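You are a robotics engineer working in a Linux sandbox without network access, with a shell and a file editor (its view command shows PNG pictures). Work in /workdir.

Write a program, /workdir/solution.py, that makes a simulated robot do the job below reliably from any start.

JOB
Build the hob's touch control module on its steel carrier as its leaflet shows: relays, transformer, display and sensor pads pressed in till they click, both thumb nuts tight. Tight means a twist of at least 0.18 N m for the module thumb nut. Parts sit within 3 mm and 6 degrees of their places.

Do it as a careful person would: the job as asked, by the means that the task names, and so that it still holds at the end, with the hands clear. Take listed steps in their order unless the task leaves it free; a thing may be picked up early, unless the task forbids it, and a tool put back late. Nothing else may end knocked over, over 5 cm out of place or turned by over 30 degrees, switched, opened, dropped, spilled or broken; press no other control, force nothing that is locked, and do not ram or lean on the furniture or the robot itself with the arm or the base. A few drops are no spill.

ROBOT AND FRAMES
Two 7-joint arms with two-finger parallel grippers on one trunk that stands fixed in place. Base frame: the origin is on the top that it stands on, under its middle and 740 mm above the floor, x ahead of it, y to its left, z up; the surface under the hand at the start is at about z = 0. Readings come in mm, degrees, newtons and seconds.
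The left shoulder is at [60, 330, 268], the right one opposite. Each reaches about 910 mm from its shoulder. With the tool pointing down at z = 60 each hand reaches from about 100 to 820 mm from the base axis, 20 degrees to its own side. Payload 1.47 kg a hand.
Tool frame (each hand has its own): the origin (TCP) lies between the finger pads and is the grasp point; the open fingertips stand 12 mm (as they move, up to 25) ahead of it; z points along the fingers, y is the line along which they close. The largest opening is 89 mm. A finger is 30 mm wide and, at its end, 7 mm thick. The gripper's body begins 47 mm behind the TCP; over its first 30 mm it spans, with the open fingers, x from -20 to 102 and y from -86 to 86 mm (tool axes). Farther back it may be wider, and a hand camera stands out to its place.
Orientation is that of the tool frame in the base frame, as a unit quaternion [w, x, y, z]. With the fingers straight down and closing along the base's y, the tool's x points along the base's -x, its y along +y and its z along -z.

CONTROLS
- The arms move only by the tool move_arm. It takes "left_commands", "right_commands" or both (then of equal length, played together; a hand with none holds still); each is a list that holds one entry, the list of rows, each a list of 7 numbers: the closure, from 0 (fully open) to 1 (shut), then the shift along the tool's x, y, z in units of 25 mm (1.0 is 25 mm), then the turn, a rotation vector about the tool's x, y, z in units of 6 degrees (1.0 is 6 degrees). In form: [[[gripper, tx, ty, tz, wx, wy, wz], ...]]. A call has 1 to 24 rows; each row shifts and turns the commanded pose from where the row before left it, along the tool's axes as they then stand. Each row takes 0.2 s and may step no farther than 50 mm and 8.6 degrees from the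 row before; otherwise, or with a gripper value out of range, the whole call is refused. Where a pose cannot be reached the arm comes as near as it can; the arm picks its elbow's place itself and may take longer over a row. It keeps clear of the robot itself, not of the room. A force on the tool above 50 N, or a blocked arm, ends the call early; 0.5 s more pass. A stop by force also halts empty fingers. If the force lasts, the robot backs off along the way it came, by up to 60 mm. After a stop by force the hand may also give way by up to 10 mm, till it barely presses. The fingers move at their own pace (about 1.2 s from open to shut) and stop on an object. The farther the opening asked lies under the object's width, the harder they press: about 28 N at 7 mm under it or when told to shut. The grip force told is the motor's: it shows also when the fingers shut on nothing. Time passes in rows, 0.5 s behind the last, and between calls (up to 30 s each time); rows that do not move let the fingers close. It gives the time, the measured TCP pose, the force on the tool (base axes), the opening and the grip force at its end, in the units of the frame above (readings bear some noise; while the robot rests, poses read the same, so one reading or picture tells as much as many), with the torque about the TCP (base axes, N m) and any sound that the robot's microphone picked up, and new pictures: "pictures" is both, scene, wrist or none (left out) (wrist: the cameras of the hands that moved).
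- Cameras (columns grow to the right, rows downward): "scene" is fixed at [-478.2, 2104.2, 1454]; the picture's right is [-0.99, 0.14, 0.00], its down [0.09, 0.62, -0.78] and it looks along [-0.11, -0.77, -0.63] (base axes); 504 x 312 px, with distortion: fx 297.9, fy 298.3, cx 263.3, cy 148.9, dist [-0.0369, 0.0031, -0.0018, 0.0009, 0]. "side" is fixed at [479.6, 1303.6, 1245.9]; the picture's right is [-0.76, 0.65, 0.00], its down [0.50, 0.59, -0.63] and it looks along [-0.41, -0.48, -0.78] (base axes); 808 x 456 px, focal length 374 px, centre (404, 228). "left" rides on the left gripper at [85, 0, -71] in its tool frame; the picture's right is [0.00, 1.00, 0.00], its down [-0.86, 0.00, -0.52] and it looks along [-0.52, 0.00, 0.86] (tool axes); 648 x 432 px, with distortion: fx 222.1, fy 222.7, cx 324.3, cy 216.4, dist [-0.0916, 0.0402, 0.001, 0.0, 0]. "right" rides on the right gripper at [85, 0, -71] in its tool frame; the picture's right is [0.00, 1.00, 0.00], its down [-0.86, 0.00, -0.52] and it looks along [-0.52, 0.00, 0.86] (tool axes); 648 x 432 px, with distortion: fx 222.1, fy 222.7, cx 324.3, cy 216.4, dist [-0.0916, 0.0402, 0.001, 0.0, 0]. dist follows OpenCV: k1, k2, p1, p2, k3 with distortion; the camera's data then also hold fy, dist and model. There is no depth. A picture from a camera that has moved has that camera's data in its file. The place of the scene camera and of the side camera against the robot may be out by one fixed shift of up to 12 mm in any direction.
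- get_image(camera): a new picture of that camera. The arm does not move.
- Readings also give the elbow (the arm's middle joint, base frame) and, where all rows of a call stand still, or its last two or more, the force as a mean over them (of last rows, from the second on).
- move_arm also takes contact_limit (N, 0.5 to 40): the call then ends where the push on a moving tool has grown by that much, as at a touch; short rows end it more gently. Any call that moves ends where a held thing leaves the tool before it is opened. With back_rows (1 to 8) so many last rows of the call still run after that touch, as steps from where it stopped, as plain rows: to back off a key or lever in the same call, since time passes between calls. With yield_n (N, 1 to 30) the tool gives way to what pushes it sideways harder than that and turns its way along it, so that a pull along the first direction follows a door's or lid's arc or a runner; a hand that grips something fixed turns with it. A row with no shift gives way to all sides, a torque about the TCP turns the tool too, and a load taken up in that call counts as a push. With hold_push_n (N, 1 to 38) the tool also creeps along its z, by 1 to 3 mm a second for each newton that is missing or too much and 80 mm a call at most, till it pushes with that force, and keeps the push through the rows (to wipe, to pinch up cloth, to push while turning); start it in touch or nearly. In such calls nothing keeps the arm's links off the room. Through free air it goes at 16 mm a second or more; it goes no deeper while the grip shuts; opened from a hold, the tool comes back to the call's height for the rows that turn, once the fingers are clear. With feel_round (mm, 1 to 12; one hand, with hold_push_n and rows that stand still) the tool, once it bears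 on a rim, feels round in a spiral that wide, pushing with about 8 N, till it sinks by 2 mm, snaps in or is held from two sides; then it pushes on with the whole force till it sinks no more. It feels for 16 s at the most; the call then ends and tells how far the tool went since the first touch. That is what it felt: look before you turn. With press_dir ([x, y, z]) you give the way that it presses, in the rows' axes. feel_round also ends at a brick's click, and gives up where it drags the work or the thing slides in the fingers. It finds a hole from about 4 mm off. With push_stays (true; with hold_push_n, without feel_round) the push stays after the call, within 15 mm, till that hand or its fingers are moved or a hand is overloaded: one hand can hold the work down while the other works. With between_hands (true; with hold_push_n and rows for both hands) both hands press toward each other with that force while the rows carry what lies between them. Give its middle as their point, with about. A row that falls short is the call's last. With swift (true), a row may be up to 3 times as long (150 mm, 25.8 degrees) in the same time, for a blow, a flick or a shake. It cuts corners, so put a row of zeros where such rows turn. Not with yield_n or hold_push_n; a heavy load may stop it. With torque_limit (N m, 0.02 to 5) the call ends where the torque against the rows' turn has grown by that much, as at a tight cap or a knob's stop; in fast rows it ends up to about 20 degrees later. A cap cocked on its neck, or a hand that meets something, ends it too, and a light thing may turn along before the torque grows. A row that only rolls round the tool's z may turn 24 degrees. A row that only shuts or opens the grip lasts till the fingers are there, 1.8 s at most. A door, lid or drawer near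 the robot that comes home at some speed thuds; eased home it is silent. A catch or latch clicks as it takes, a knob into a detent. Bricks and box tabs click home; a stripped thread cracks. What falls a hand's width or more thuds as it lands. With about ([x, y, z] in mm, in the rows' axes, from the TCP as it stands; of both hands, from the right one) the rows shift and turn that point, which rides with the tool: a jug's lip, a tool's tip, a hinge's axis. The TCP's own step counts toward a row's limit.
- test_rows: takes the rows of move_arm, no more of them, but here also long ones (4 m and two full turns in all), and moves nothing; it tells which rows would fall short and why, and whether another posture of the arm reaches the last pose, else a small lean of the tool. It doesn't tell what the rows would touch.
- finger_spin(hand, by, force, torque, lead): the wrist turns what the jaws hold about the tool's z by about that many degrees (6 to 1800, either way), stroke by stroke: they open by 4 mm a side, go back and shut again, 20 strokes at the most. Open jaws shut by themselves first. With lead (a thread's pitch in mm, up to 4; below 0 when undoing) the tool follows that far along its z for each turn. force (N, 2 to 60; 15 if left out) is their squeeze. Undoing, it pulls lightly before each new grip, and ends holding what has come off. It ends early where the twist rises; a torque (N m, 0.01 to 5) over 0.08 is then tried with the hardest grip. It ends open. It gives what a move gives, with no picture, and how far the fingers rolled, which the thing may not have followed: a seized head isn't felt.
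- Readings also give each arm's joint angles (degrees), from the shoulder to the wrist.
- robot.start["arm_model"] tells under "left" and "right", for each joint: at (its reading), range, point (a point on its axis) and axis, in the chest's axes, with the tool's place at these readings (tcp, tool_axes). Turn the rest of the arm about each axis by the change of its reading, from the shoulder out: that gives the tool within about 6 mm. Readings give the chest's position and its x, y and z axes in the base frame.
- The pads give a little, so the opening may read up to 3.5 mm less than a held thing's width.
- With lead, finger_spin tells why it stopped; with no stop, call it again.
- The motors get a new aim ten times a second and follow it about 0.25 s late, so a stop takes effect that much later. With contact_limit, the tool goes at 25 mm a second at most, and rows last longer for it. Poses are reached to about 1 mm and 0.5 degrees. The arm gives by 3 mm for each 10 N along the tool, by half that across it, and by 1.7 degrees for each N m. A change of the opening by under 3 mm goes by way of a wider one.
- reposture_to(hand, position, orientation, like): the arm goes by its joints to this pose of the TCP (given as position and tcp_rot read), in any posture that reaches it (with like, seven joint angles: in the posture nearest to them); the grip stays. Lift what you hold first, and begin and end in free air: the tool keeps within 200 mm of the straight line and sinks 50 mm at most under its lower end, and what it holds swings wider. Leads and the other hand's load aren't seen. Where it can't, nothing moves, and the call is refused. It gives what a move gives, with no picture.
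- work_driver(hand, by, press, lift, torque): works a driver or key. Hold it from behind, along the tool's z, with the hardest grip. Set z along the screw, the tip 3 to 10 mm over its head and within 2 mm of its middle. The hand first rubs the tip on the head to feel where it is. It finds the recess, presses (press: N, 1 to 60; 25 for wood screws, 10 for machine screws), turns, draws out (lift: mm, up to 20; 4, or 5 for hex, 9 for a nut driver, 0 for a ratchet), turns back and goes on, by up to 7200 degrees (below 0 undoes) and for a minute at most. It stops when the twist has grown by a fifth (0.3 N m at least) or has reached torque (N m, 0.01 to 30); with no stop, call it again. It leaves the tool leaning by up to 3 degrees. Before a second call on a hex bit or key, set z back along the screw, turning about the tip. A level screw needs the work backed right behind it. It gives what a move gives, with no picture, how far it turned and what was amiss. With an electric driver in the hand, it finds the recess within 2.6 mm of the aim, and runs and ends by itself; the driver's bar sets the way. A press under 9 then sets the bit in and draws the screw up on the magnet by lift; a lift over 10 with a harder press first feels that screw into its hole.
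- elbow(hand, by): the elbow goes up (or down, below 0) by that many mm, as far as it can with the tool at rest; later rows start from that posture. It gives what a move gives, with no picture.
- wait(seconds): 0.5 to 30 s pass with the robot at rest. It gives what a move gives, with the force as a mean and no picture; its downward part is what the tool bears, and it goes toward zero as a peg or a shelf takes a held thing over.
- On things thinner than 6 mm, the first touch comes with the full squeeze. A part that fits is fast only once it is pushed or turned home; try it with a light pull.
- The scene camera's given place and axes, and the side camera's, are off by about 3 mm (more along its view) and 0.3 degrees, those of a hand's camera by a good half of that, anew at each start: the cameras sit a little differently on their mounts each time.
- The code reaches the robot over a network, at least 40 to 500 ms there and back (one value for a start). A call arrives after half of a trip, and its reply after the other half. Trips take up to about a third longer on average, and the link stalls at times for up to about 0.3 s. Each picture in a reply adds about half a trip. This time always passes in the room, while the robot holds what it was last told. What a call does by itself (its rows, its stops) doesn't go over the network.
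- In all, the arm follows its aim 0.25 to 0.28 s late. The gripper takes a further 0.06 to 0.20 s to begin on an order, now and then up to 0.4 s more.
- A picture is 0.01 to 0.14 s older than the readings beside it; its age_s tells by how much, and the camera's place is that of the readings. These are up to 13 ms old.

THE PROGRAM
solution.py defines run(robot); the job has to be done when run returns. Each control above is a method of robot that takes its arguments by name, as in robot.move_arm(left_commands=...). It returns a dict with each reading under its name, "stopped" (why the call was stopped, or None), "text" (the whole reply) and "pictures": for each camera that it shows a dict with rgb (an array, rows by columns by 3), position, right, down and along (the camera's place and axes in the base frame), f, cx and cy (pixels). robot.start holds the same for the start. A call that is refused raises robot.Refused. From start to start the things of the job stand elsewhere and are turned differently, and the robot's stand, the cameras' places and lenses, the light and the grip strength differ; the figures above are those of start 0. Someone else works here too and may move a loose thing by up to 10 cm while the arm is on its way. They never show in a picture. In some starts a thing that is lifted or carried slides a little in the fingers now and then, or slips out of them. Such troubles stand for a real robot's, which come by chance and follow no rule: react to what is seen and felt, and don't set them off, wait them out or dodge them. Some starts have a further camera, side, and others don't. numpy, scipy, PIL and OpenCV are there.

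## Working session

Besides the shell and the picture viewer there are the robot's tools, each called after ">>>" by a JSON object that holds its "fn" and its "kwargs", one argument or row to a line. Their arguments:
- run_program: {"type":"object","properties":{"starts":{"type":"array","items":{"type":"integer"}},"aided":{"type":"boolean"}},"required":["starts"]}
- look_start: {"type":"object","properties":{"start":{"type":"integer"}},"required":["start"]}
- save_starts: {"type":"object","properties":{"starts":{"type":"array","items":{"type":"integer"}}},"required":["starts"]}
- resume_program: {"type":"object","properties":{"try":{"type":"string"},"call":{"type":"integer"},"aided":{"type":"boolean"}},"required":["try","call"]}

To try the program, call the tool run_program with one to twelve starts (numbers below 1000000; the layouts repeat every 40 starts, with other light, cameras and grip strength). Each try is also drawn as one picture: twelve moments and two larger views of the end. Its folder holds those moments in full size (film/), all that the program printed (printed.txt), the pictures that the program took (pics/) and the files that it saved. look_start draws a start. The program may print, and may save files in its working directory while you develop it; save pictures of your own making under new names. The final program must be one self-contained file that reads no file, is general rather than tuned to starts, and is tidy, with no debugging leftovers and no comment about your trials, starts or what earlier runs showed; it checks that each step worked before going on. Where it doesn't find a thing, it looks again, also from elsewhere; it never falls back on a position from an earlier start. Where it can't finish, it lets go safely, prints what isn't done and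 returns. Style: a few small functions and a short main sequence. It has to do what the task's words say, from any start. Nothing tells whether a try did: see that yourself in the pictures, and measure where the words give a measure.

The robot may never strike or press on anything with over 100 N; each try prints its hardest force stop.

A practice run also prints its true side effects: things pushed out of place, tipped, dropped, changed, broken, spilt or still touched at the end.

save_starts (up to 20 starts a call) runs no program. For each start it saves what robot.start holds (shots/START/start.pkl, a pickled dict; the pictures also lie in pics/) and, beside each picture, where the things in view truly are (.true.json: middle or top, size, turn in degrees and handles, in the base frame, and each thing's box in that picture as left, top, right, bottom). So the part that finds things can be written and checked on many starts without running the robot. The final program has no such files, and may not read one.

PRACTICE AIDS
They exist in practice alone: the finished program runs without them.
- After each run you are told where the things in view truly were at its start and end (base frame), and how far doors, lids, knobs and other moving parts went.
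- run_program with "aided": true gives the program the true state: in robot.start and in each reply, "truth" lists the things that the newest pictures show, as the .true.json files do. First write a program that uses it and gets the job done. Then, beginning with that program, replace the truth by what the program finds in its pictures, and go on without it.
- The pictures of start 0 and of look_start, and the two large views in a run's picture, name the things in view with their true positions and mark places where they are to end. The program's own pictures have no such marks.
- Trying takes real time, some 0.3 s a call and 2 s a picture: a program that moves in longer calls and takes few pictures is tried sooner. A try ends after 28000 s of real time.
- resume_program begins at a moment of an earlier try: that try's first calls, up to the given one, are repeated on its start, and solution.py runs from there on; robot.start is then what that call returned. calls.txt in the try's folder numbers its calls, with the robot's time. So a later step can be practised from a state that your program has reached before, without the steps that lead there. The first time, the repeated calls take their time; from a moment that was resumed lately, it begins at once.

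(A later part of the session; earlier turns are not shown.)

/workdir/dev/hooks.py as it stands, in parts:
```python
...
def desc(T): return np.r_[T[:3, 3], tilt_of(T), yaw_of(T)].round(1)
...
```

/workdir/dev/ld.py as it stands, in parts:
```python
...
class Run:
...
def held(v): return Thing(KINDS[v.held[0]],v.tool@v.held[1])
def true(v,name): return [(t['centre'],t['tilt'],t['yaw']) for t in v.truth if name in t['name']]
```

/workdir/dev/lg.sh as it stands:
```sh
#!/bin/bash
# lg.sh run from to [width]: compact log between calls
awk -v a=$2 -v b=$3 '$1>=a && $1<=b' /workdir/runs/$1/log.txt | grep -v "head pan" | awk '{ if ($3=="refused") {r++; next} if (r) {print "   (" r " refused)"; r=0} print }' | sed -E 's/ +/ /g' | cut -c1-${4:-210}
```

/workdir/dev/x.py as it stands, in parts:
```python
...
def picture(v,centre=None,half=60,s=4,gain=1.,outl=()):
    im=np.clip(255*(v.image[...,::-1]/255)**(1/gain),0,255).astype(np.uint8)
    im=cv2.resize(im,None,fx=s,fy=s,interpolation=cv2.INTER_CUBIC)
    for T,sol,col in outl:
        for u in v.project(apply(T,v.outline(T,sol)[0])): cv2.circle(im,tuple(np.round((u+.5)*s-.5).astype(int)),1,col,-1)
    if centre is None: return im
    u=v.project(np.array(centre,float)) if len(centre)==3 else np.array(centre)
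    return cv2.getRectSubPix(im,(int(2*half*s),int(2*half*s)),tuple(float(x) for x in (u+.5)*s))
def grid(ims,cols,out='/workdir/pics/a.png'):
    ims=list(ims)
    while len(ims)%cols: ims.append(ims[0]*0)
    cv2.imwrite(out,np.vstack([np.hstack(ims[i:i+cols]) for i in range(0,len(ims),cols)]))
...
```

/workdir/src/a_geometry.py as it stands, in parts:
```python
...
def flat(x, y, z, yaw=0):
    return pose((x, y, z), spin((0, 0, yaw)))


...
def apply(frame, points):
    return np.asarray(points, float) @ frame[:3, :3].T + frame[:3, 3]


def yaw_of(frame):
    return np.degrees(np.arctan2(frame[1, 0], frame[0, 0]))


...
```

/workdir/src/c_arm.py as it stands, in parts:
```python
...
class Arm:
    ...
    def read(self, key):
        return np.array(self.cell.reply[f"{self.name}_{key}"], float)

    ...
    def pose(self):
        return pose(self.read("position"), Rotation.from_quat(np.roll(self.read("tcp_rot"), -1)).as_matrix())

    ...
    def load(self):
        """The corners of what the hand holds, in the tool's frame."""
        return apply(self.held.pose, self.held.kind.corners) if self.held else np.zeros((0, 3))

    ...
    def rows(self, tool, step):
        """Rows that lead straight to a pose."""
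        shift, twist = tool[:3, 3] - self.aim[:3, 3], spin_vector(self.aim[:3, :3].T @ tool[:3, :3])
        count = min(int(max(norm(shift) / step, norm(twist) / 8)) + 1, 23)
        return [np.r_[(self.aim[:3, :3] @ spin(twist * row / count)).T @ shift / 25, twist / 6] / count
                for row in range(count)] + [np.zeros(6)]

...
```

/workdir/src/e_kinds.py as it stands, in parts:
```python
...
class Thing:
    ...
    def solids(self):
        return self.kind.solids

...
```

>>> {"fn": "run_program", "kwargs": {
  "starts": [4],
  "aided": true
}}

```text
start 4: the program ran to its end; ended at 98 s after 43 calls; force stops 0; side effects: none; picture: runs/048_start4/film.png
truly, at the start (base frame, mm): module carrier middle [179.0, -165.0, 37.0], turned -90.0 degrees; brown power board middle [206.0, 171.0, 28.0], turned -104.0 degrees; green touch board middle [312.0, 145.0, 29.0], turned -104.0 degrees; white spacer middle [292.0, -234.0, 15.0], turned -147.0 degrees; white spacer middle [11.0, -415.0, 15.0], turned -111.0 degrees; blue relay middle [297.0, -555.0, 19.0], turned 140.0 degrees; blue relay middle [40.0, -534.0, 10.0], turned -73.0 degrees; blue relay middle [99.0, -532.0, 8.0], turned -175.0 degrees; blue relay middle [146.0, -476.0, 19.0], turned -78.0 degrees; small transformer middle [351.0, -294.0, 12.0], turned -178.0 degrees; digit display middle [311.0, -634.0, 7.0], turned 116.0 degrees; sensor pad middle [41.0, -629.0, 8.0], turned -49.0 degrees; sensor pad middle [377.0, -242.0, 8.0], turned 56.0 degrees; sensor pad middle [100.0, -657.0, 8.0], turned 80.0 degrees; module thumb nut middle [354.0, -195.0, 7.0], turned -100.0 degrees; leaflet middle [525.0, -140.0, 133.0], turned -90.0 degrees
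truly, at the end (base frame, mm): module carrier middle [179.0, -165.0, 37.0], turned -90.0 degrees; brown power board middle [206.0, 171.0, 28.0], turned -104.0 degrees; green touch board middle [312.0, 145.0, 29.0], turned -104.0 degrees; white spacer middle [292.0, -234.0, 15.0], turned -147.0 degrees; blue relay middle [297.0, -555.0, 19.0], turned 140.0 degrees; small transformer middle [351.0, -294.0, 12.0], turned -178.0 degrees; digit display middle [311.0, -634.0, 7.0], turned 116.0 degrees; sensor pad middle [377.0, -242.0, 8.0], turned 56.0 degrees; module thumb nut middle [354.0, -195.0, 7.0], turned -100.0 degrees; kit board with a blue mat middle [234.0, -460.0, 11.0], turned -90.0 degrees; leaflet middle [525.0, -140.0, 133.0], turned -90.0 degrees; ribbed kit board middle [264.0, 157.0, 12.0], turned -104.0 degrees
 24.8 0.1 []
yaw 45 15.0 [ 178.8 -269.   154.8] F [0.0, 0.3, -0.5] T [0.01, -0.02, 0.01] gap 24.8 0.1 []
yaw 30 16.2 [ 178.5 -269.   154.6] F [0.2, 0.5, 0.3] T [-0.02, 0.0, -0.02] gap 24.8 0.2 []
yaw 15 17.4 [ 178.5 -269.   154.7] F [0.4, 0.0, 0.8] T [-0.01, 0.02, 0.02] gap 24.8 0.1 []
yaw 0 18.6 [ 178.3 -268.9  154.8] F [-1.1, -0.1, -0.5] T [0.0, 0.01, 0.0] gap 24.8 0.1 []
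yaw -15 19.8 [ 179.3 -268.8  155.5] F [-0.1, 0.3, 0.6] T [0.01, 0.03, 0.0] gap 24.8 0.0 []
yaw -30 21.0 [ 179.1 -268.8  155.3] F [-0.3, 0.5, -0.6] T [0.01, 0.03, 0.0] gap 24.8 0.0 []
yaw -45 22.2 [ 178.6 -269.1  154.9] F [0.7, 0.4, -0.5] T [-0.04, 0.01, 0.0] gap 24.8 0.0 []
yaw -60 23.1 [ 178.4 -269.3  154.9] F [-0.9, -0.4, -0.6] T [0.02, -0.05, 0.01] gap 24.8 0.0 ['left hand out of reach, approached as far as the arm can: row 2 (row 2: the arm would meet the other arm; short by 1.0 mm and 8.0 degrees)']
at 31.7 [ 177.9 -268.6   93.4] F [-0.4, 0.3, 1.0] T [-0.01, 0.01, -0.03] gap 24.8 0.0 []
[ 70.2  35.5  10.7  90.7  -7.3  54.6 150.5]
spin 90 39.6 [ 178.6 -268.8   93.6] F [0.2, 0.5, 0.9] T [0.03, -0.01, 0.01] gap 12.7 0.0 ['fingers rolled: 90.0', 'strokes: 2']
-22.485139027224402 [ 61.1  37.2  22.5  90.4 -16.6  55.6  66.4]
at 47.0 [ 178.8 -268.6   93.5] F [-0.4, 1.3, -0.1] T [-0.02, -0.01, 0.01] gap 24.9 0.1 []
[ 68.   35.9  13.4  90.3  -9.1  55.  114.2]
spin 60 53.7 [ 178.8 -269.1   93.7] F [0.4, 0.6, 0.7] T [-0.03, 0.03, 0.0] gap 12.8 0.1 ['fingers rolled: 60.0', 'strokes: 1']
-30.12840067851731 [ 61.6  37.3  21.6  89.9 -15.3  56.   57.8]
at 62.1 [ 176.8 -267.    93.1] F [0.6, 0.0, -1.0] T [-0.02, 0.05, 0.02] gap 24.6 0.1 []
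[ 74.   34.8   6.1  91.6  -4.2  53.8 141.8]
spin 90 70.2 [ 179.1 -269.    93.3] F [0.3, 0.7, 1.3] T [0.0, -0.01, 0.02] gap 12.8 0.1 ['fingers rolled: 90.0', 'strokes: 2']
-29.796303896118665 [ 62.7  36.8  20.3  90.6 -14.9  55.1  58. ]
at 78.5 [ 176.6 -266.8   92.9] F [-0.6, 0.6, 0.2] T [0.01, 0.02, -0.02] gap 24.9 0.0 []
[ 74.5  34.8   5.3  91.3  -3.1  54.1 140.5]
spin 45 84.9 [ 179.9 -267.5   93.5] F [0.3, -0.1, 0.6] T [0.02, 0.01, -0.02] gap 12.7 0.1 ['fingers rolled: 45.0', 'strokes: 1']
14.94690462545972 [67.9 35.6 13.3 91.  -9.1 54.5 99.2]
at 91.4 [ 176.3 -267.7   93.4] F [-0.1, -0.7, -0.1] T [-0.02, -0.03, 0.01] gap 24.9 0.1 []
[ 70.5  35.3  10.6  91.   -7.5  54.4 113.4]
spin 45 97.8 [ 176.8 -268.7   93.8] F [1.0, -0.6, 0.7] T [0.01, 0.04, 0.0] gap 12.7 0.0 ['fingers rolled: 45.0', 'strokes: 1']
-15.06049179702147 [ 64.   36.4  18.8  90.7 -13.4  55.1  71.9]
```

```bash
cd /workdir; cat > /tmp/pads.py <<'E'
import re,glob,sys
kind=sys.argv[1]
for f in sorted(glob.glob('/workdir/runs/04[35]*/log.txt')):
    cur=None; rows=[]; 
    for l in open(f):
        if '> install' in l: cur=kind in l
        if not cur: continue
        if 'fit align' in l: al=l.split('share')[1].strip()
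        if ' held ' in l: off=l.split('off')[1].split()[0]
        if '> push_home' in l:
            v=[float(x) for x in re.findall(r'-?\d+\.?\d*',l.split('[')[1].split(']')[0])]; rows=[f.split('/')[-2][4:],l.split()[4][0],f'al{al}',f'off{off}']; on=True
        elif rows and '. move_arm' in l:
            p=[float(x) for x in re.search(r'\} \[(.*?)\]',l).group(1).split(',')]; F=re.search(r'F \[(.*?)\]',l).group(1).replace(' ','')
            o=re.search(r'\{(.*?)\}',l).group(1).replace("'contact_limit': ",'c').replace("'hold_push_n': ",'p').replace(", 'feel_round': ",'f')
            rows.append(f"{o}:({p[0]-v[0]:.1f},{p[1]-v[1]:.1f},{p[2]-v[2]:.1f})"+('F'+F if len(sys.argv)>2 else '')+('*' if 'snap' in l else ''))
        elif rows and '< push_home' in l: print(*rows,l.split()[4]); rows=[]
E
python /tmp/pads.py pad | cut -c1-200 | awk '{k=$NF} k=="False" || NR%3==0' | head -50; python /tmp/pads.py pad | awk '{print $NF}' | sort | uniq -c
```

```text
start1 r al0.87 off0.4 c3:(0.0,-0.2,-0.3)* True
start31 l al0.83 off0.6 c3:(0.4,0.0,5.2) p6:(0.3,-0.6,-0.4)* True
start32 r al0.74 off0.4 c3:(-0.2,0.1,-0.6)* True
start37 r al0.77 off0.4 c3:(-0.1,-0.1,-0.6)* True
start5 l al0.81 off0.7 c3:(-0.3,-0.1,-0.6)* True
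start10 r al0.84 off0.7 c3:(1.1,0.1,6.0) p6:(1.1,0.5,5.9) p9:(0.9,1.1,5.7) False
start10 r al0.73 off0.1 c3:(-0.3,0.9,6.0) p6:(0.0,0.6,1.7) p9:(-0.3,0.1,-0.1)* True
start10 r al0.89 off0.2 c3:(1.1,0.9,6.1) p6:(1.2,1.3,6.0) p9:(1.4,1.5,6.1) False
start12 r al0.44 off2.9 c3:(-0.2,-0.4,6.3) p6:(0.1,0.1,6.2) p9:(0.0,0.6,6.0) False
start12 l al0.73 off0.3 c3:(-0.8,-0.3,5.8) p6:(-0.3,-0.5,5.7) p9:(0.4,-1.0,5.7) False
start12 l al0.70 off0.2 c3:(0.4,-0.3,7.0) p6:(-0.3,0.4,3.5) p9:(-0.6,-0.2,0.6)* True
start15 r al0.66 off0.3 c3:(0.1,0.3,0.0)* True
start17 l al0.62 off1.5 c3:(0.0,0.0,5.1) p6:(0.7,-0.8,5.3) p9:(1.1,-1.2,5.1) False
start19 r al0.77 off0.9 c3:(0.4,0.1,-0.7)* True
start19 l al0.64 off0.2 c3:(0.6,1.2,6.0) p6:(1.0,1.0,5.9) p9:(1.3,0.5,6.0) False
start19 l al0.71 off0.5 c3:(0.8,-0.5,5.8) p6:(0.2,-0.3,2.7) p9:(0.1,-0.1,-0.9)* True
start20 r al0.35 off3.5 c3:(0.3,1.0,6.1) p6:(0.5,1.3,6.0) p9:(1.0,2.3,5.5) False
start20 l al0.73 off0.6 c3:(1.2,-0.7,6.1) p6:(1.3,-0.8,6.1) p9:(1.4,-1.2,6.0) False
start29 r al0.64 off0.4 c3:(-0.1,-0.1,7.0) p6:(-0.4,0.2,3.1) p9:(-1.1,0.2,0.6)* True
start7 r al0.75 off1.0 c3:(0.0,0.8,0.0)* True
      8 False
     39 True
```

```bash
cd /workdir; python /tmp/pads.py nut | cut -c1-160;  python /tmp/pads.py spacer | cut -c1-160 | awk 'NR%2==0'
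```

```text
start1 r al0.68 off0.4 c3:(-1.3,0.9,6.0) True
start1 r al0.82 off0.1 c3:(-0.3,0.8,6.4) True
start31 r al0.84 off0.3 c3:(-0.8,-0.4,5.8) True
start31 r al0.80 off0.4 c3:(0.8,-0.6,5.9) True
start32 l al0.86 off0.5 c3:(-0.6,-0.2,5.5) True
start32 r al0.72 off0.8 c3:(-0.4,0.5,5.9) True
start37 r al0.70 off0.8 c3:(0.0,-0.1,6.2) True
start37 r al0.65 off0.3 c3:(0.7,0.0,13.0) p6f4:(-3.2,-2.8,4.7) True
start1 l al0.77 off0.0 c3:(-0.1,0.1,0.0) True
start10 l al0.84 off0.8 c3:(0.9,-0.5,25.7) c5:(1.2,-0.1,-0.2) TrueTraceback (most recent call last):
  File "/tmp/pads.py", line 9, in <module>
    if ' held ' in l: off=l.split('off')[1].split()[0]
                          ~~~~~~~~~~~~~~^^^
IndexError: list index out of range
Traceback (most recent call last):
  File "/tmp/pads.py", line 9, in <module>
    if ' held ' in l: off=l.split('off')[1].split()[0]
                          ~~~~~~~~~~~~~~^^^
IndexError: list index out of range
```

```bash
cd /workdir; sed -i "s/if ' held ' in l: off/if ' held ' in l and 'off' in l: off/" /tmp/pads.py; python /tmp/pads.py nut | tail -n +9| cut -c1-160;  python /tmp/pads.py spacer | cut -c1-160 | awk 'NR%2==0'; python /tmp/pads.py pad F | grep False | cut -c1-200
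```

```text
start5 r al0.79 off0.3 c3:(-0.2,0.5,13.7) p6f4:(1.0,-0.2,5.2) True
start5 r al0.72 off0.3 c3:(0.2,0.6,5.9) True
start10 r al0.84 off0.3 c3:(0.6,0.7,13.4) p6f4:(0.1,-0.5,6.0) True
start10 l al0.79 off0.5 c3:(0.0,-1.2,5.2) True
start11 l al0.57 off0.5 c3:(0.0,-0.5,6.1) True
start11 r al0.62 off0.1 c3:(0.4,0.2,14.0) p6f4:(-3.5,2.6,9.0) c5:(-3.5,2.7,9.0) c8:(-3.2,3.1,9.0) c12:(-3.0,4.3,8.8) True
start12 r al0.42 off2.0 c3:(-0.3,0.0,14.5) p6f4:(0.0,2.8,6.1) True
start12 l al0.47 off0.6 c3:(0.3,-0.4,14.1) p6f4:(0.2,-0.3,6.4) True
start15 r al0.87 off0.5 c3:(-0.7,-0.3,5.8) True
start15 r al0.91 off0.5 c3:(0.1,-0.1,14.2) p6f4:(-0.8,-0.3,6.0) True
start17 r al0.79 off0.5 c3:(-0.6,0.9,6.0) True
start17 r al0.83 off0.3 c3:(-0.2,0.9,5.9) True
start19 l al0.70 off0.3 c3:(0.4,0.7,6.0) True
start19 r al0.69 off0.2 c3:(0.4,-0.1,5.9) True
start20 l al0.82 off0.6 c3:(-0.2,0.6,13.2) p6f4:(-0.8,1.1,5.7) True
start20 l al0.72 off0.5 c3:(-0.7,-0.2,13.6) p6f4:(0.8,0.4,5.6) True
start29 r al0.77 off0.4 c3:(0.4,-0.5,14.1) p6f4:(0.2,-1.8,6.4) True
start29 r al0.82 off0.5 c3:(1.1,-0.2,13.6) p6f4:(2.5,-2.7,4.5) True
start4 l al0.77 off0.5 c3:(0.8,-0.1,14.2) p6f4:(-0.1,1.0,6.3) True
start4 l al0.77 off0.6 c3:(0.1,0.0,13.7) p6f4:(-3.6,1.6,4.8) True
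start7 r al0.89 off0.4 c3:(-0.3,1.2,6.2) True
start7 l al0.77 off0.7 c3:(-0.4,0.0,13.4) p6f4:(-1.8,0.5,5.8) True
start1 l al0.77 off0.0 c3:(-0.1,0.1,0.0) True
start10 l al0.84 off0.8 c3:(0.9,-0.5,25.7) c5:(1.2,-0.1,-0.2) True
start31 r al0.84 off0.4 c3:(1.2,1.1,46.5) p6f4:(0.9,0.6,-0.2) True
start32 r al0.75 off0.7 c3:(0.0,0.8,-0.5) True
start37 l al0.83 off0.7 c3:(0.7,-0.5,46.3) p6f4:(0.7,1.6,0.1) True
start4 l al0.74 off0.5 c3:(0.1,-0.6,44.2) True
start5 l al0.73 off0.2 c3:(-0.5,0.0,-0.1) True
start10 l al0.84 off0.8 c3:(1.7,-0.5,46.7) p6f4:(-0.9,0.5,-0.5) True
start11 r al0.81 off0.1 c3:(-0.2,1.0,47.3) p6f4:(1.2,-0.1,0.4) True
start12 r al0.72 off3.3 c3:(-0.5,-0.2,47.1) p6f4:(-1.4,2.6,-0.1) True
start15 l al0.76 off0.3 c3:(0.0,0.5,46.6) p6f4:(1.0,0.8,0.2) True
start17 r al0.85 off0.5 c3:(-0.7,0.5,13.5) True
start19 r al0.78 off0.3 c3:(0.1,0.1,45.8) p6f4:(-1.5,0.0,0.0) True
start20 l al0.81 off0.7 c3:(-0.8,-0.9,46.3) p6f4:(0.1,0.2,-0.3) True
start29 r al0.69 off0.3 c3:(-0.2,0.6,0.3) True
start4 l al0.73 off0.3 c3:(0.1,0.1,46.7) p6f4:(-0.1,-1.4,0.0) True
start7 l al0.79 off0.3 c3:(0.3,0.5,0.2) True
start9 r al0.78 off0.5 c3:(0.0,0.8,0.3) True
start10 r al0.84 off0.7 c3:(1.1,0.1,6.0)F-0.8,0.5,-0.5 p6:(1.1,0.5,5.9)F-1.2,-2.4,5.4 p9:(0.9,1.1,5.7)F-0.6,-2.2,9.9 False
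start10 r al0.89 off0.2 c3:(1.1,0.9,6.1)F-0.8,-0.5,0.0 p6:(1.2,1.3,6.0)F-1.0,-0.1,5.2 p9:(1.4,1.5,6.1)F-0.2,-1.7,8.2 False
start12 r al0.44 off2.9 c3:(-0.2,-0.4,6.3)F0.2,0.3,1.1 p6:(0.1,0.1,6.2)F-1.6,-3.7,7.4 p9:(0.0,0.6,6.0)F-0.5,-1.3,8.4 False
start12 l al0.73 off0.3 c3:(-0.8,-0.3,5.8)F-1.1,-0.7,-0.2 p6:(-0.3,-0.5,5.7)F-2.1,1.6,5.3 p9:(0.4,-1.0,5.7)F-0.3,0.2,7.4 False
start17 l al0.62 off1.5 c3:(0.0,0.0,5.1)F-0.8,0.3,0.6 p6:(0.7,-0.8,5.3)F-1.5,3.4,5.5 p9:(1.1,-1.2,5.1)F-0.5,0.2,7.4 False
start19 l al0.64 off0.2 c3:(0.6,1.2,6.0)F0.2,0.7,1.6 p6:(1.0,1.0,5.9)F-2.2,1.5,7.5 p9:(1.3,0.5,6.0)F-2.9,1.6,9.5 False
start20 r al0.35 off3.5 c3:(0.3,1.0,6.1)F-0.5,0.7,0.7 p6:(0.5,1.3,6.0)F-0.5,-0.4,4.6 p9:(1.0,2.3,5.5)F-1.2,-0.8,7.3 False
start20 l al0.73 off0.6 c3:(1.2,-0.7,6.1)F-0.5,0.5,1.6 p6:(1.3,-0.8,6.1)F0.8,1.5,5.2 p9:(1.4,-1.2,6.0)F-1.1,2.6,8.9 False
```

```bash
cd /workdir; for r in runs/045*; do echo "$r $(grep -m2 'fit align' $r/log.txt | sed -E 's/.*views (\[[^]]*\]).*share/\1/' | tr '\n' ' ') $(grep -m1 '< survey' $r/log.txt | grep -o '\[\[.*\]\]')"; done; cat > /tmp/sh.py <<'E'
import re,glob,numpy as np
for f in sorted(glob.glob('/workdir/runs/045*/log.txt')):
    S={'left':[], 'right':[]}; O={'left':[], 'right':[]}; arm=None
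    for l in open(f):
        if '< take_for_seat' in l and 'None' not in l: arm=l.split()[4]
        if '< line_up' in l or '! line_up' in l: arm=None
        if arm and 'fit align' in l: S[arm].append(float(l.split('share')[1]))
        if arm and ' held ' in l and 'off' in l: O[arm].append(float(l.split('off')[1].split()[0]))
    print(f.split('/')[-2],*[f"{a} n{len(S[a])} share {np.median(S[a]):.2f} min {min(S[a]):.2f} off {np.median(O[a]):.1f} |" for a in S if S[a]])
E
python /tmp/sh.py
```

```text
runs/045_start10 [41, 45, 48] 0.75 [55, 58, 61] 0.77  [[-0.18, -1.3, 1.5, 0.12, 0.06, 0.24], [0.09, -0.41, 2.3, 0.12, -0.01, -0.03]]
runs/045_start11 [39, 43, 48] 0.69 [55, 58, 61] 0.73  [[0.05, 1.28, 2.88, 0.06, 0.06, -0.05], [-0.57, 0.4, 2.37, -0.08, 0.08, 0.09]]
runs/045_start12 [41, 44, 47] 0.50 [53, 56, 59] 0.71  [[-1.17, -1.14, -0.02, 0.16, -0.04, -0.15], [2.54, 0.41, 0.63, 0.02, 0.05, -0.06]]
runs/045_start15 [41, 44, 47] 0.67 [53, 56, 59] 0.72  [[1.8, 0.71, -1.32, 0.06, -0.06, -0.06], [-0.21, 0.44, -0.98, 0.2, 0.03, 0.03]]
runs/045_start17 [39, 42, 45] 0.77 [51, 54, 57] 0.73  [[-1.16, -1.35, 2.52, 0.13, -0.05, -0.01], [-1.5, 0.02, -2.11, -0.09, 0.07, 0.13]]
runs/045_start19 [41, 44, 47] 0.70 [53, 56, 59] 0.68  [[0.21, -0.21, -3.26, -0.16, -0.01, -0.03], [0.34, -2.02, 0.33, -0.02, -0.14, -0.13]]
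runs/045_start20 [40, 43, 46] 0.42 [52, 55, 58] 0.77  [[0.52, 0.51, 0.83, 0.14, -0.04, 0.03], [-0.14, 2.07, 0.08, 0.04, 0.11, 0.1]]
runs/045_start29 [41, 46, 50] 0.68 [57, 60, 63] 0.75  [[0.5, -0.39, 0.77, 0.09, -0.16, -0.01], [0.37, 2.17, -1.09, 0.14, -0.04, -0.05]]
runs/045_start4 [48, 51, 54] 0.80 [61, 64, 67] 0.74  [[-3.82, -0.63, 2.74, 0.03, -0.06, 0.09], [-1.79, 0.69, 2.79, 0.07, -0.02, 0.04]]
runs/045_start6 [41, 44, 47] 0.73 [53, 56, 59] 0.78  [[0.01, 2.22, 0.87, 0.23, 0.04, 0.02], [-2.56, 0.7, 0.16, 0.06, -0.03, 0.07]]
runs/045_start7 [41, 45, 48] 0.78 [55, 58, 61] 0.77  [[0.34, 0.79, -0.38, -0.05, 0.11, -0.03], [1.26, 0.04, 0.83, 0.02, 0.02, -0.04]]
runs/045_start9 [41, 46, 51] 0.69 [58, 61, 64] 0.74  [[1.6, -0.59, 1.32, -0.11, -0.04, -0.05], [1.59, 0.04, 1.32, 0.24, 0.0, -0.06]]
045_start10 left n6 share 0.85 min 0.79 off 0.5 | right n24 share 0.82 min 0.66 off 0.6 |
045_start11 left n2 share 0.58 min 0.57 off 0.6 | right n16 share 0.72 min 0.58 off 0.3 |
045_start12 left n12 share 0.69 min 0.47 off 0.6 | right n18 share 0.44 min 0.37 off 2.3 |
045_start15 left n8 share 0.77 min 0.63 off 0.5 | right n18 share 0.79 min 0.66 off 0.5 |
045_start17 left n4 share 0.78 min 0.62 off 0.5 | right n24 share 0.82 min 0.72 off 0.5 |
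045_start19 left n14 share 0.69 min 0.60 off 0.5 | right n14 share 0.73 min 0.51 off 0.5 |
045_start20 left n24 share 0.81 min 0.68 off 0.6 | right n11 share 0.42 min 0.32 off 3.1 |
045_start29 right n26 share 0.73 min 0.58 off 0.7 |
045_start4 left n14 share 0.83 min 0.72 off 0.4 | right n4 share 0.79 min 0.75 off 0.5 |
045_start6 left n4 share 0.79 min 0.75 off 0.6 | right n4 share 0.76 min 0.73 off 0.6 |
045_start7 left n10 share 0.79 min 0.64 off 0.5 | right n16 share 0.82 min 0.72 off 0.5 |
045_start9 right n14 share 0.70 min 0.59 off 0.6 |
```

```bash
cd /workdir/dev; export OMP_NUM_THREADS=1 OPENBLAS_NUM_THREADS=1; cat > /tmp/t3.py <<'E'
from ld import *
rng=np.random.default_rng(0)
for run,ids in (('045_start12',[41,44,47]),('045_start20',[40,43,46]),('045_start11',[39,43,48]),('045_start15',[41,44,47])):
    r=Run(run); V=[r(i) for i in ids]; m=np.zeros(6)
    for v in V: v.mount=m
    o=V[0].origin; print(run,desc(o),true(V[0],'carrier'))
    for k,g in enumerate([np.zeros(3),*(3*np.vstack([np.eye(3),-np.eye(3)]))]):
        m[:]=0; m[:3]=g; t=time.time()
        f,s=fit(V,o,CARRIER.outlines,(3,3,0,0,0,1.5),WIDE_SEARCH,calibrate=True)
        print('  ',g,round(s,2),m,desc(f)[[0,1,5]],round(time.time()-t,1))
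    m[:]=0; f,s=fit(V,o,CARRIER.outlines,(3,3,0,0,0,1.5),(14,10,7,*WIDE_SEARCH),calibrate=True); print('   wide',round(s,2),m,desc(f)[[0,1,5]])
E
PYTHONPATH=.:$PYTHONPATH python /tmp/t3.py
```

```text
045_start12 [279.19 137.62   0.     0.     0.   -90.02] [([279.0, 135.0, 37.0], 0, -90.0)]
   [0. 0. 0.] 0.5 [ 2.54  0.41  0.63  0.02  0.05 -0.06] [278.85 137.81 -90.2 ] 0.1
   [3. 0. 0.] 0.5 [ 3.09  0.67  0.62  0.07 -0.08 -0.08] [278.84 137.84 -90.23] 0.1
   [0. 3. 0.] 0.64 [ 2.59  0.31  4.96  0.13  0.01 -0.1 ] [279.17 135.08 -90.23] 0.1
   [0. 0. 3.] 0.64 [ 2.55  0.14  4.97  0.09  0.02 -0.09] [279.18 135.09 -90.24] 0.1
   [-3. -0. -0.] 0.64 [ 2.34  0.12  4.96  0.08  0.09 -0.14] [279.19 135.09 -90.17] 0.1
   [-0. -3. -0.] 0.51 [ 2.41  0.18  0.67 -0.03  0.07 -0.03] [278.91 137.78 -90.2 ] 0.1
   [-0. -0. -3.] 0.5 [ 2.54  0.43  0.6   0.02  0.05 -0.07] [278.84 137.82 -90.2 ] 0.1
   wide 0.63 [ 2.56  0.16  4.96  0.09  0.02 -0.09] [279.18 135.08 -90.24]
045_start20 [276.68 124.2    0.     0.     0.   -91.89] [([276.0, 125.0, 37.0], 0, -92.0)]
   [0. 0. 0.] 0.42 [-0.14  2.07  0.08  0.04  0.11  0.1 ] [276.83 127.58 -91.95] 0.1
   [3. 0. 0.] 0.44 [ 2.46  2.32  0.33  0.12 -0.06 -0.02] [276.48 121.52 -91.66] 0.1
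   [0. 3. 0.] 0.71 [ 0.84  0.96  6.11 -0.08  0.09  0.04] [276.51 124.59 -91.87] 0.1
   [0. 0. 3.] 0.71 [ 0.85  0.85  6.09 -0.11  0.09  0.04] [276.51 124.6  -91.87] 0.1
   [-3. -0. -0.] 0.7 [ 0.66  0.9   6.01 -0.09  0.15 -0.01] [276.51 124.53 -91.78] 0.1
   [-0. -3. -0.] 0.43 [ 1.68 -1.87  2.7  -0.46 -0.08 -0.14] [277.63 125.35 -91.74] 0.1
   [-0. -0. -3.] 0.41 [-0.56  0.79 -3.87 -0.3   0.04  0.05] [277.04 125.29 -91.99] 0.1
   wide 0.7 [ 0.85  0.82  6.08 -0.12  0.09  0.04] [276.51 124.59 -91.87]
045_start11 [ 95.14 151.4    0.     0.     0.    17.28] [([97.0, 152.0, 37.0], 0, 18.0)]
   [0. 0. 0.] 0.69 [-0.57  0.4   2.37 -0.08  0.08  0.09] [ 96.95 151.78  17.44] 0.1
   [3. 0. 0.] 0.68 [-0.34  0.37  2.38 -0.09  0.01  0.13] [ 96.95 151.78  17.36] 0.1
   [0. 3. 0.] 0.68 [-0.57  0.47  2.36 -0.07  0.08  0.09] [ 96.94 151.78  17.44] 0.1
   [0. 0. 3.] 0.69 [-0.56  0.39  2.37 -0.08  0.07  0.08] [ 96.95 151.78  17.44] 0.1
   [-3. -0. -0.] 0.68 [-0.81  0.4   2.36 -0.08  0.15  0.04] [ 96.95 151.78  17.52] 0.1
   [-0. -3. -0.] 0.5 [-0.54 -1.07 -1.88 -0.47  0.07  0.09] [ 94.29 150.69  17.45] 0.1
   [-0. -0. -3.] 0.5 [-0.54 -0.76 -1.9  -0.41  0.07  0.08] [ 94.3  150.68  17.43] 0.1
   wide 0.68 [-0.55  0.39  2.37 -0.08  0.07  0.08] [ 96.95 151.78  17.43]
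045_start15 [305.1  212.47   0.     0.     0.    12.81] [([304.0, 213.0, 37.0], 0, 13.0)]
   [0. 0. 0.] 0.67 [-0.21  0.44 -0.98  0.2   0.03  0.03] [303.51 212.94  12.67] 0.1
   [3. 0. 0.] 0.67 [ 0.02  0.48 -1.    0.21 -0.04  0.08] [303.51 212.95  12.59] 0.1
   [0. 3. 0.] 0.67 [-0.21  0.67 -1.03  0.26  0.04  0.03] [303.52 212.94  12.68] 0.1
   [0. 0. 3.] 0.67 [-0.22  0.4  -0.97  0.19  0.03  0.03] [303.51 212.94  12.67] 0.1
   [-3. -0. -0.] 0.67 [-0.45  0.41 -0.95  0.19  0.1  -0.02] [303.52 212.93  12.74] 0.1
   [-0. -3. -0.] 0.67 [-0.22  0.28 -0.93  0.16  0.03  0.03] [303.52 212.94  12.66] 0.1
   [-0. -0. -3.] 0.67 [-0.22  0.44 -0.99  0.2   0.04  0.03] [303.51 212.94  12.67] 0.1
   wide 0.67 [-0.22  0.43 -0.97  0.2   0.04  0.03] [303.51 212.94  12.66]
```

```bash
cd /workdir/dev; export OMP_NUM_THREADS=1 OPENBLAS_NUM_THREADS=1; cat > /tmp/t4.py <<'E'
from ld import *
r=Run('045_start11'); ims=[]
for ids in ([1039],[1039,1041],[1178],[1178,1180]):
    V=[r(i) for i in ids]; v=V[-1]; o=v.origin; seat=flat(0,0,57); print(ids,v.hand,desc(o)[[0,1,5]],true(v,'touch board'))
    for g in product((0,-3,3),(0,-3,3),(0,)):
        f,s=fit(V,o@seat@flat(g[0],g[1],0,g[2]),TOUCH_BOARD.outlines,(3,3,0,0,0,1.5),WIDE_SEARCH,blockers=[held(w) for w in V])
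        print('  ',g,round(s,2),desc(f)[[0,1,5]])
    if len(ids)==1: ims.append(picture(v,None,s=1.5,gain=1.3,outl=[(fit(V,o@seat,TOUCH_BOARD.outlines,(3,3,0,0,0,1.5),WIDE_SEARCH,blockers=[held(w) for w in V])[0],TOUCH_BOARD.outlines,(0,0,255))]))
grid(ims,1)
E
PYTHONPATH=.:$PYTHONPATH python /tmp/t4.py
```

```text
[1039] left [ 96.23 152.29  17.65] [([96.0, 152.0, 62.0], 0, 18.0)]
   (0, 0, 0) 0.6 [ 96.22 154.77  18.88]
   (0, -3, 0) 0.58 [ 96.36 154.17  18.56]
   (0, 3, 0) 0.57 [ 95.43 159.1   17.7 ]
   (-3, 0, 0) 0.6 [ 96.21 154.72  18.86]
   (-3, -3, 0) 0.6 [ 96.7  152.47  17.65]
   (-3, 3, 0) 0.57 [ 95.39 159.09  17.7 ]
   (3, 0, 0) 0.6 [ 96.24 154.69  18.85]
   (3, -3, 0) 0.56 [ 96.4  154.23  18.58]
   (3, 3, 0) 0.58 [ 95.41 159.08  17.71]
[1039, 1041] left [ 96.22 154.77  18.88] [([96.0, 152.0, 62.0], 0, 18.0)]
   (0, 0, 0) 0.57 [ 96.1  154.87  19.01]
   (0, -3, 0) 0.57 [ 96.17 154.63  18.88]
   (0, 3, 0) 0.58 [ 94.54 158.8   17.56]
   (-3, 0, 0) 0.57 [ 96.06 154.82  18.99]
   (-3, -3, 0) 0.59 [ 96.39 153.54  18.3 ]
   (-3, 3, 0) 0.55 [ 94.54 158.78  17.55]
   (3, 0, 0) 0.57 [ 96.12 154.88  19.01]
   (3, -3, 0) 0.57 [ 96.18 154.58  18.85]
   (3, 3, 0) 0.55 [ 94.56 158.89  17.65]
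[1178] right [ 96.1  154.87  19.01] [([96.0, 153.0, 62.0], 0, 17.0)]
   (0, 0, 0) 0.58 [ 94.41 156.45  17.5 ]
   (0, -3, 0) 0.87 [ 95.68 152.57  17.47]
   (0, 3, 0) 0.36 [ 94.22 156.89  19.33]
   (-3, 0, 0) 0.58 [ 94.37 156.49  17.45]
   (-3, -3, 0) 0.87 [ 95.66 152.59  17.44]
   (-3, 3, 0) 0.34 [ 94.34 156.47  19.32]
   (3, 0, 0) 0.58 [ 94.43 156.48  17.46]
   (3, -3, 0) 0.87 [ 95.69 152.57  17.46]
   (3, 3, 0) 0.36 [ 94.16 156.78  19.38]
[1178, 1180] right [ 94.41 156.45  17.49] [([96.0, 153.0, 62.0], 0, 17.0)]
   (0, 0, 0) 0.61 [ 94.32 156.45  17.32]
   (0, -3, 0) 0.61 [ 94.33 156.4   17.35]
   (0, 3, 0) 0.57 [ 92.97 160.6   17.25]
   (-3, 0, 0) 0.62 [ 94.3  156.47  17.31]
   (-3, -3, 0) 0.85 [ 95.54 152.63  17.25]
   (-3, 3, 0) 0.56 [ 92.97 160.66  17.22]
   (3, 0, 0) 0.62 [ 94.32 156.45  17.33]
   (3, -3, 0) 0.85 [ 95.56 152.59  17.27]
   (3, 3, 0) 0.58 [ 92.98 160.66  17.24]
```

View /workdir/pics/a.png

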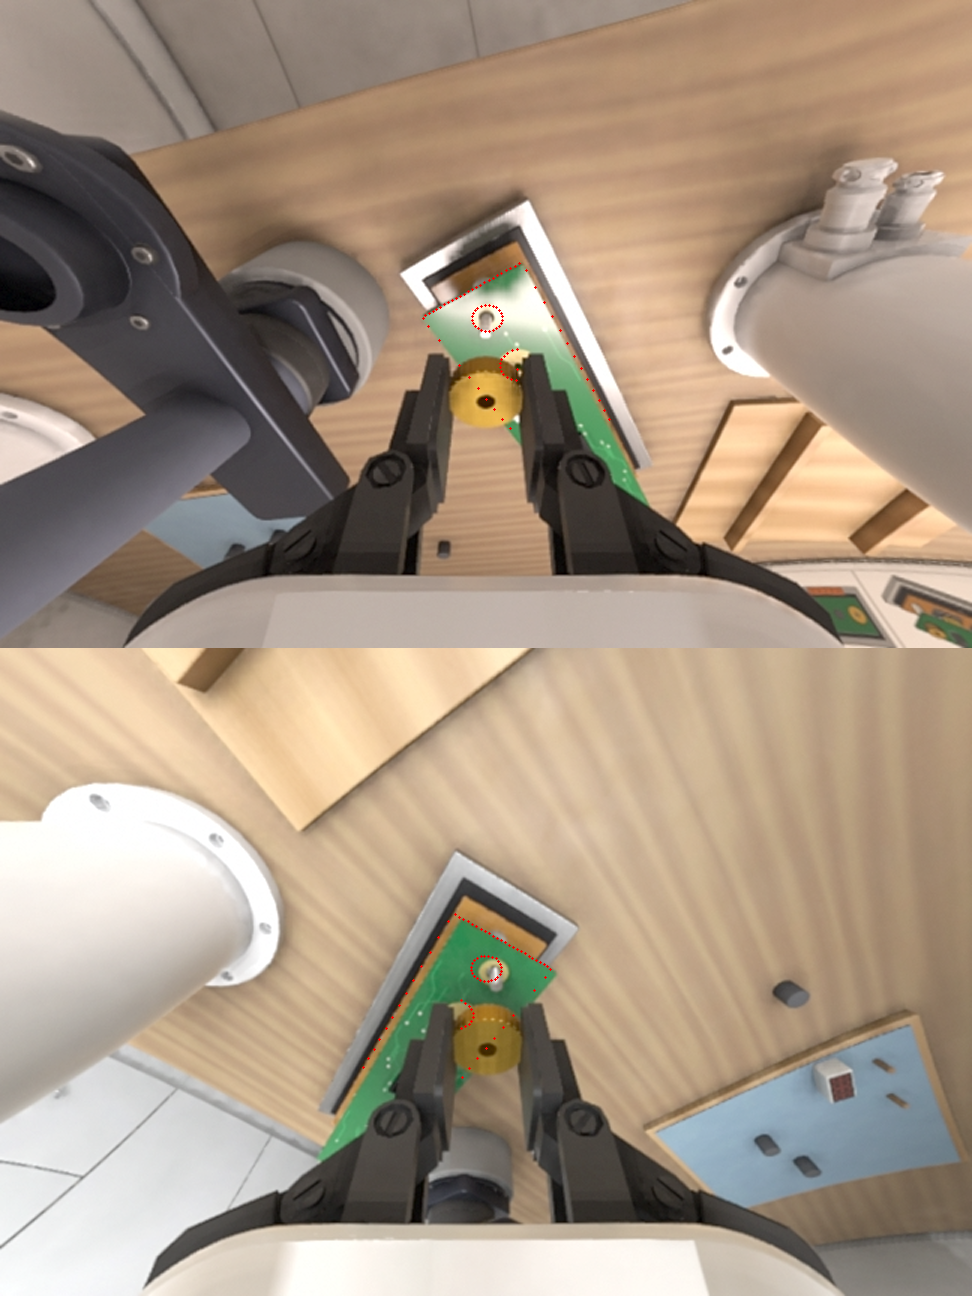

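```bash
cd /workdir/dev; export OMP_NUM_THREADS=1 OPENBLAS_NUM_THREADS=1; cat > /tmp/t5.py <<'E'
from ld import *
import re
rng=np.random.default_rng(0); res={}
runs=sorted(glob.glob('/workdir/runs/045*'))[int(sys.argv[1])::2]
def variants(V,o,fitted,heldp):
    kind,seat=[(k,s) for k,s in fitted if k in (CARRIER,*BOARDS)][-1]
    mod=[Thing(k,o@s) for k,s in fitted]; upper=[t for t in mod if t.pose[2,3]>seat[2,3]+1]
    def one(g,sol,bl): 
        f,s=fit(V,o@g,sol,(3,3,0,0,0,1.5),WIDE_SEARCH,blockers=bl); return f,s
    deck=[apply(seat,s) for s in kind.outlines]
    plates=[apply(s,x) for k,s in fitted if k in (CARRIER,*BOARDS) for x in (k.outlines if k is kind else k.solids[:2] if k is CARRIER else k.solids[:1])]
    G=[flat(0,0,0,0)]+[flat(x,y,0,0) for x,y in ((3.5,0),(-3.5,0),(0,3.5),(0,-3.5))]
    out={}
    for n,sol,bl in (('deck',deck,upper+heldp),('all',plates,[t for t in mod if t.kind not in (CARRIER,*BOARDS)]+heldp)):
        R=[one(g,sol,bl) for g in G]; out[n]=R[0]; out[n+'M']=max(R,key=lambda r:r[1])
    return out
for d in runs:
    r=Run(os.path.basename(d))
    if d.endswith('start12'): r.mount['right']=np.array([2.55,.14,4.97,.09,.02,-.09])
    if d.endswith('start20'): r.mount['right']=np.array([.85,.85,6.09,-.11,.09,.04])
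    ids=[int(m) for m in re.findall(r'fit align views \[(\d+)\]',open(d+'/log.txt').read())]
    for i in ids:
        v=r(i)
        if not v.held: continue
        fitted=[(CARRIER,pose())]+[(k,flat(x,0,z)) for k,x,z in STEPS[:v.fitted-1]]; kind,x,z=STEPS[v.fitted-1]
        T=[t for t in v.truth if 'carrier' in t['name']] or [t for t in v.truth if ('touch board' if v.fitted>9 else 'power board') in t['name']]
        if not T: continue
        t=T[0]; yaw=yaw_of(v.origin); yaw+=np.clip(0,*sorted(((t['yaw']+k-yaw+90)%180-90 for k in (-.5,.5)))); ref=flat(*t['centre'][:2],0,yaw)
        o=ref@flat(*rng.normal(size=2)*2,0,rng.normal()*.8)
        for n,(f,s) in variants([v],o,fitted,[held(v)]).items():
            e=norm((apply(f,(x,0,0))-apply(ref,(x,0,0)))[:2]); far=max(norm((apply(f,(xx,0,0))-apply(ref,(xx,0,0)))[:2]) for xx in STUDS)
            res.setdefault(n,[]).append((e,far,s,v.fitted,i,d[-7:]))
pickle.dump(res,open(f'/tmp/al{sys.argv[1]}.pk','wb'))
E
cat > /tmp/t6.py <<'E'
import pickle,numpy as np
a,b=(pickle.load(open(f'/tmp/al{i}.pk','rb')) for i in (0,1))
for n in a:
    R=a[n]+b[n]; e,f,s=np.array([r[:3] for r in R]).T
    print(n,len(e),'median',np.median(e).round(2),'>1.5',(e>1.5).sum(),'>2.5',(e>2.5).sum(),'far>2.5',(f>2.5).sum(),'share',np.percentile(s,(0,5,50)).round(2),[(round(r[0],1),round(r[2],2),*r[3:]) for r in R if r[0]>1.8][:6])
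E
(PYTHONPATH=.:$PYTHONPATH python /tmp/t5.py 0 & PYTHONPATH=.:$PYTHONPATH python /tmp/t5.py 1; wait); python /tmp/t6.py | sed 's/np.float64//g'
```

```text
deck 145 median 1.07 >1.5 30 >2.5 13 far>2.5 15 share [0.36 0.46 0.77] [((5.8), (0.6), 6, 435, 'start10'), ((3.3), (0.43), 15, 1098, 'start10'), ((3.2), (0.71), 15, 1190, 'start10'), ((3.6), (0.41), 4, 264, 'start12'), ((2.4), (0.42), 14, 1140, 'start12'), ((3.4), (0.62), 14, 1172, 'start17')]
deckM 145 median 0.99 >1.5 14 >2.5 1 far>2.5 1 share [0.59 0.62 0.79] [((2.4), (0.74), 8, 688, '_start4'), ((2.0), (0.86), 3, 247, '_start7'), ((5.7), (0.61), 10, 1039, 'start11'), ((2.2), (0.61), 8, 670, 'start15'), ((2.0), (0.66), 7, 638, 'start29')]
all 145 median 0.91 >1.5 17 >2.5 7 far>2.5 7 share [0.44 0.5  0.65] [((5.8), (0.51), 6, 435, 'start10'), ((3.2), (0.66), 15, 1190, 'start10'), ((2.2), (0.46), 14, 1140, 'start12'), ((3.0), (0.65), 3, 372, 'start20'), ((4.2), (0.49), 7, 1003, 'start20'), ((2.4), (0.53), 8, 688, '_start4')]
allM 145 median 0.87 >1.5 7 >2.5 2 far>2.5 2 share [0.44 0.53 0.67] [((2.5), (0.53), 8, 688, '_start4'), ((1.9), (0.7), 3, 247, '_start7'), ((4.0), (0.71), 14, 876, '_start7')]
```

```bash
cd /workdir; cat runs/045_start6/printed.txt; dev/lg.sh 045_start6 425 700 330 | grep -v "find_plate" | head -50
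```

```text
Trying again: a part has slipped out of the left hand.
Giving up: no transformer is to be found. Not fitted: transformer, spacer, spacer, touch board, thumb nut, thumb nut, display, sensor pad, sensor pad, sensor pad
 427 815.9 < sharpen (transformer [ 347.1 -182. 21.2] tilt 0 yaw 120.5 | TRUE small transformer [347.0, -182.0, 21.0] tilt 0 yaw -60.0 off 0.1, 0.64, 0.30) cpu 2.8
 427 815.9 marks [1.0] views [417, 421, 426]
 427 815.9 < examine transformer [ 347.1 -182. 21.2] tilt 0 yaw 120.5 | TRUE small transformer [347.0, -182.0, 21.0] tilt 0 yaw -60.0 off 0.1 cpu 8.6
 427 815.9 > take left transformer [ 347.1 -182. 21.2] tilt 0 yaw 120.5 | TRUE small transformer [347.0, -182.0, 21.0] tilt 0 yaw -60.0 off 0.1 [ -0. 0. 35.1 180. 180. ] 26
 432 829.8 fit take views [432] [ 347.4 -181.7 9.2 0. 120.3] moved [0.27, 0.33, 0.0] -0.2 share 0.62
 439 839.3 fit take views [439] [ 347.6 -181.2 9.3 0.1 120.8] moved [-0.22, 0.65, 0.0] 0.5 share 0.67
 441 842.3 < take True cpu 0.2
 441 842.3 < take_for_seat left cpu 1.5
 442 843.4 . reposture_to left {} [348.1, -179.4, 130.5] F [0.7, 0.0, -0.2] T [0.0, 0.01, 0.02] gap 0.2 ['stopped (left hand): the held thing left the tool; the commanded pose is now the measured one']
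 442 843.4 ! line_up a part has slipped out of the left hand
 442 843.4 ! install a part has slipped out of the left hand
 443 845.1 > survey
 479 906.5 < survey Room(wall=np.float64(-477.0), front=np.float64(528.0)) [278.3 135.6 0. 0. -90. ] [[0.01, 2.22, 0.87, 0.23, 0.04, 0.02], [-2.56, 0.7, 0.16, 0.06, -0.03, 0.07]] [('display', 166, 203, 9), ('thumb nut', 444, 19, 7), ('thumb nut', 448, -310, 13), ('display', 295, -190, 22), ('spacer', 154, -56, 18), ('sensor pad'
 479 906.5 > install transformer [60. 0. 27. 0. 0.]
 479 906.5 > survey
 516 994.6 < survey Room(wall=np.float64(-477.0), front=np.float64(528.0)) [278.1 135.3 0. 0. -90. ] [[0.01, 2.22, 0.87, 0.23, 0.04, 0.02], [-2.56, 0.7, 0.16, 0.06, -0.03, 0.07]] [('display', 166, 202, 10), ('thumb nut', 450, -311, 7), ('thumb nut', 444, 19, 7), ('display', 297, -188, 19), ('sensor pad', 180, 57, 10), ('spacer',
 516 994.6 > survey
 553 1081.2 < survey Room(wall=np.float64(-477.0), front=np.float64(528.0)) [278.2 135.3 0. 0. -90. ] [[0.01, 2.22, 0.87, 0.23, 0.04, 0.02], [-2.56, 0.7, 0.16, 0.06, -0.03, 0.07]] [('display', 166, 203, 10), ('thumb nut', 450, -311, 12), ('thumb nut', 445, 19, 12), ('transformer', 296, -189, 25), ('spacer', 223, -349, 16), ('sen
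 553 1081.2 > examine [ 296.3 -189. 24.5]
 563 1129.1 < sharpen (spacer [ 294.9 -187.8 16.8] tilt 90 yaw 45.1 | TRUE white spacer [224.0, -350.0, 15.0] tilt 0 yaw 90.0 off 177.0, 0.42, 0.11) cpu 2.8
 579 1167.7 < examine None cpu 14.6
 579 1167.7 > examine [ -28.2 -330.8 12.8]
 597 1275.5 < examine None cpu 195.1
 597 1275.5 > survey
 636 1345.1 < survey Room(wall=np.float64(-477.0), front=np.float64(528.0)) [278.3 135.5 0. 0. -90. ] [[0.01, 2.22, 0.87, 0.23, 0.04, 0.02], [-2.56, 0.7, 0.16, 0.06, -0.03, 0.07]] [('display', 166, 203, 9), ('thumb nut', 444, 19, 7), ('thumb nut', 451, -311, 8), ('display', 295, -191, 23), ('sensor pad', 180, 58, 10), ('spacer',
 636 1345.1 > examine [ 294.6 -190.6 22.5]
 646 1382.0 < sharpen (spacer [ 295. -188. 16.9] tilt 90 yaw 135.1 | TRUE white spacer [224.0, -350.0, 15.0] tilt 0 yaw 90.0 off 176.9, 0.40, 0.17) cpu 1.8
 661 1418.0 < sharpen (spacer [ 295.2 -187.8 17.1] tilt 90 yaw -44.8 | TRUE white spacer [224.0, -350.0, 15.0] tilt 0 yaw 90.0 off 177.1, 0.37, 0.11) cpu 4.0
 661 1418.0 marks [None, None] views [639, 643, 646, 649, 653, 660]
 661 1418.0 < examine spacer [ 295.2 -187.8 17.1] tilt 90 yaw -44.8 | TRUE white spacer [224.0, -350.0, 15.0] tilt 0 yaw 90.0 off 177.1 cpu 13.9
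 661 1418.0 > examine [443.9 19.3 7.1]
 674 1445.7 < sharpen (thumb nut [444.2 19.9 7. ] tilt 0 yaw -140.6 | TRUE module thumb nut [444.0, 20.0, 7.0] tilt 0 yaw 137.0 off 0.2, 0.73, 0.86) cpu 0.8
 674 1445.7 marks [None] views [664, 669, 674]
 674 1445.7 < examine thumb nut [444.2 19.9 7. ] tilt 0 yaw -140.6 | TRUE module thumb nut [444.0, 20.0, 7.0] tilt 0 yaw 137.0 off 0.2 cpu 3.2
 674 1445.7 > examine [ 223. -349.3 16.1]
 687 1472.5 < sharpen (spacer [ 224.2 -349.6 15.2] tilt 180 yaw -19.4 | TRUE white spacer [224.0, -350.0, 15.0] tilt 0 yaw 90.0 off 0.4, 0.80, 0.92) cpu 0.3
 687 1472.5 marks [None, None] views [677, 681, 686]
 687 1472.5 < examine spacer [ 224.2 -349.6 15.2] tilt 0 yaw -19.4 | TRUE white spacer [224.0, -350.0, 15.0] tilt 0 yaw 90.0 off 0.4 cpu 3.5
 687 1472.5 > examine [165.8 202.8 9.3]
```

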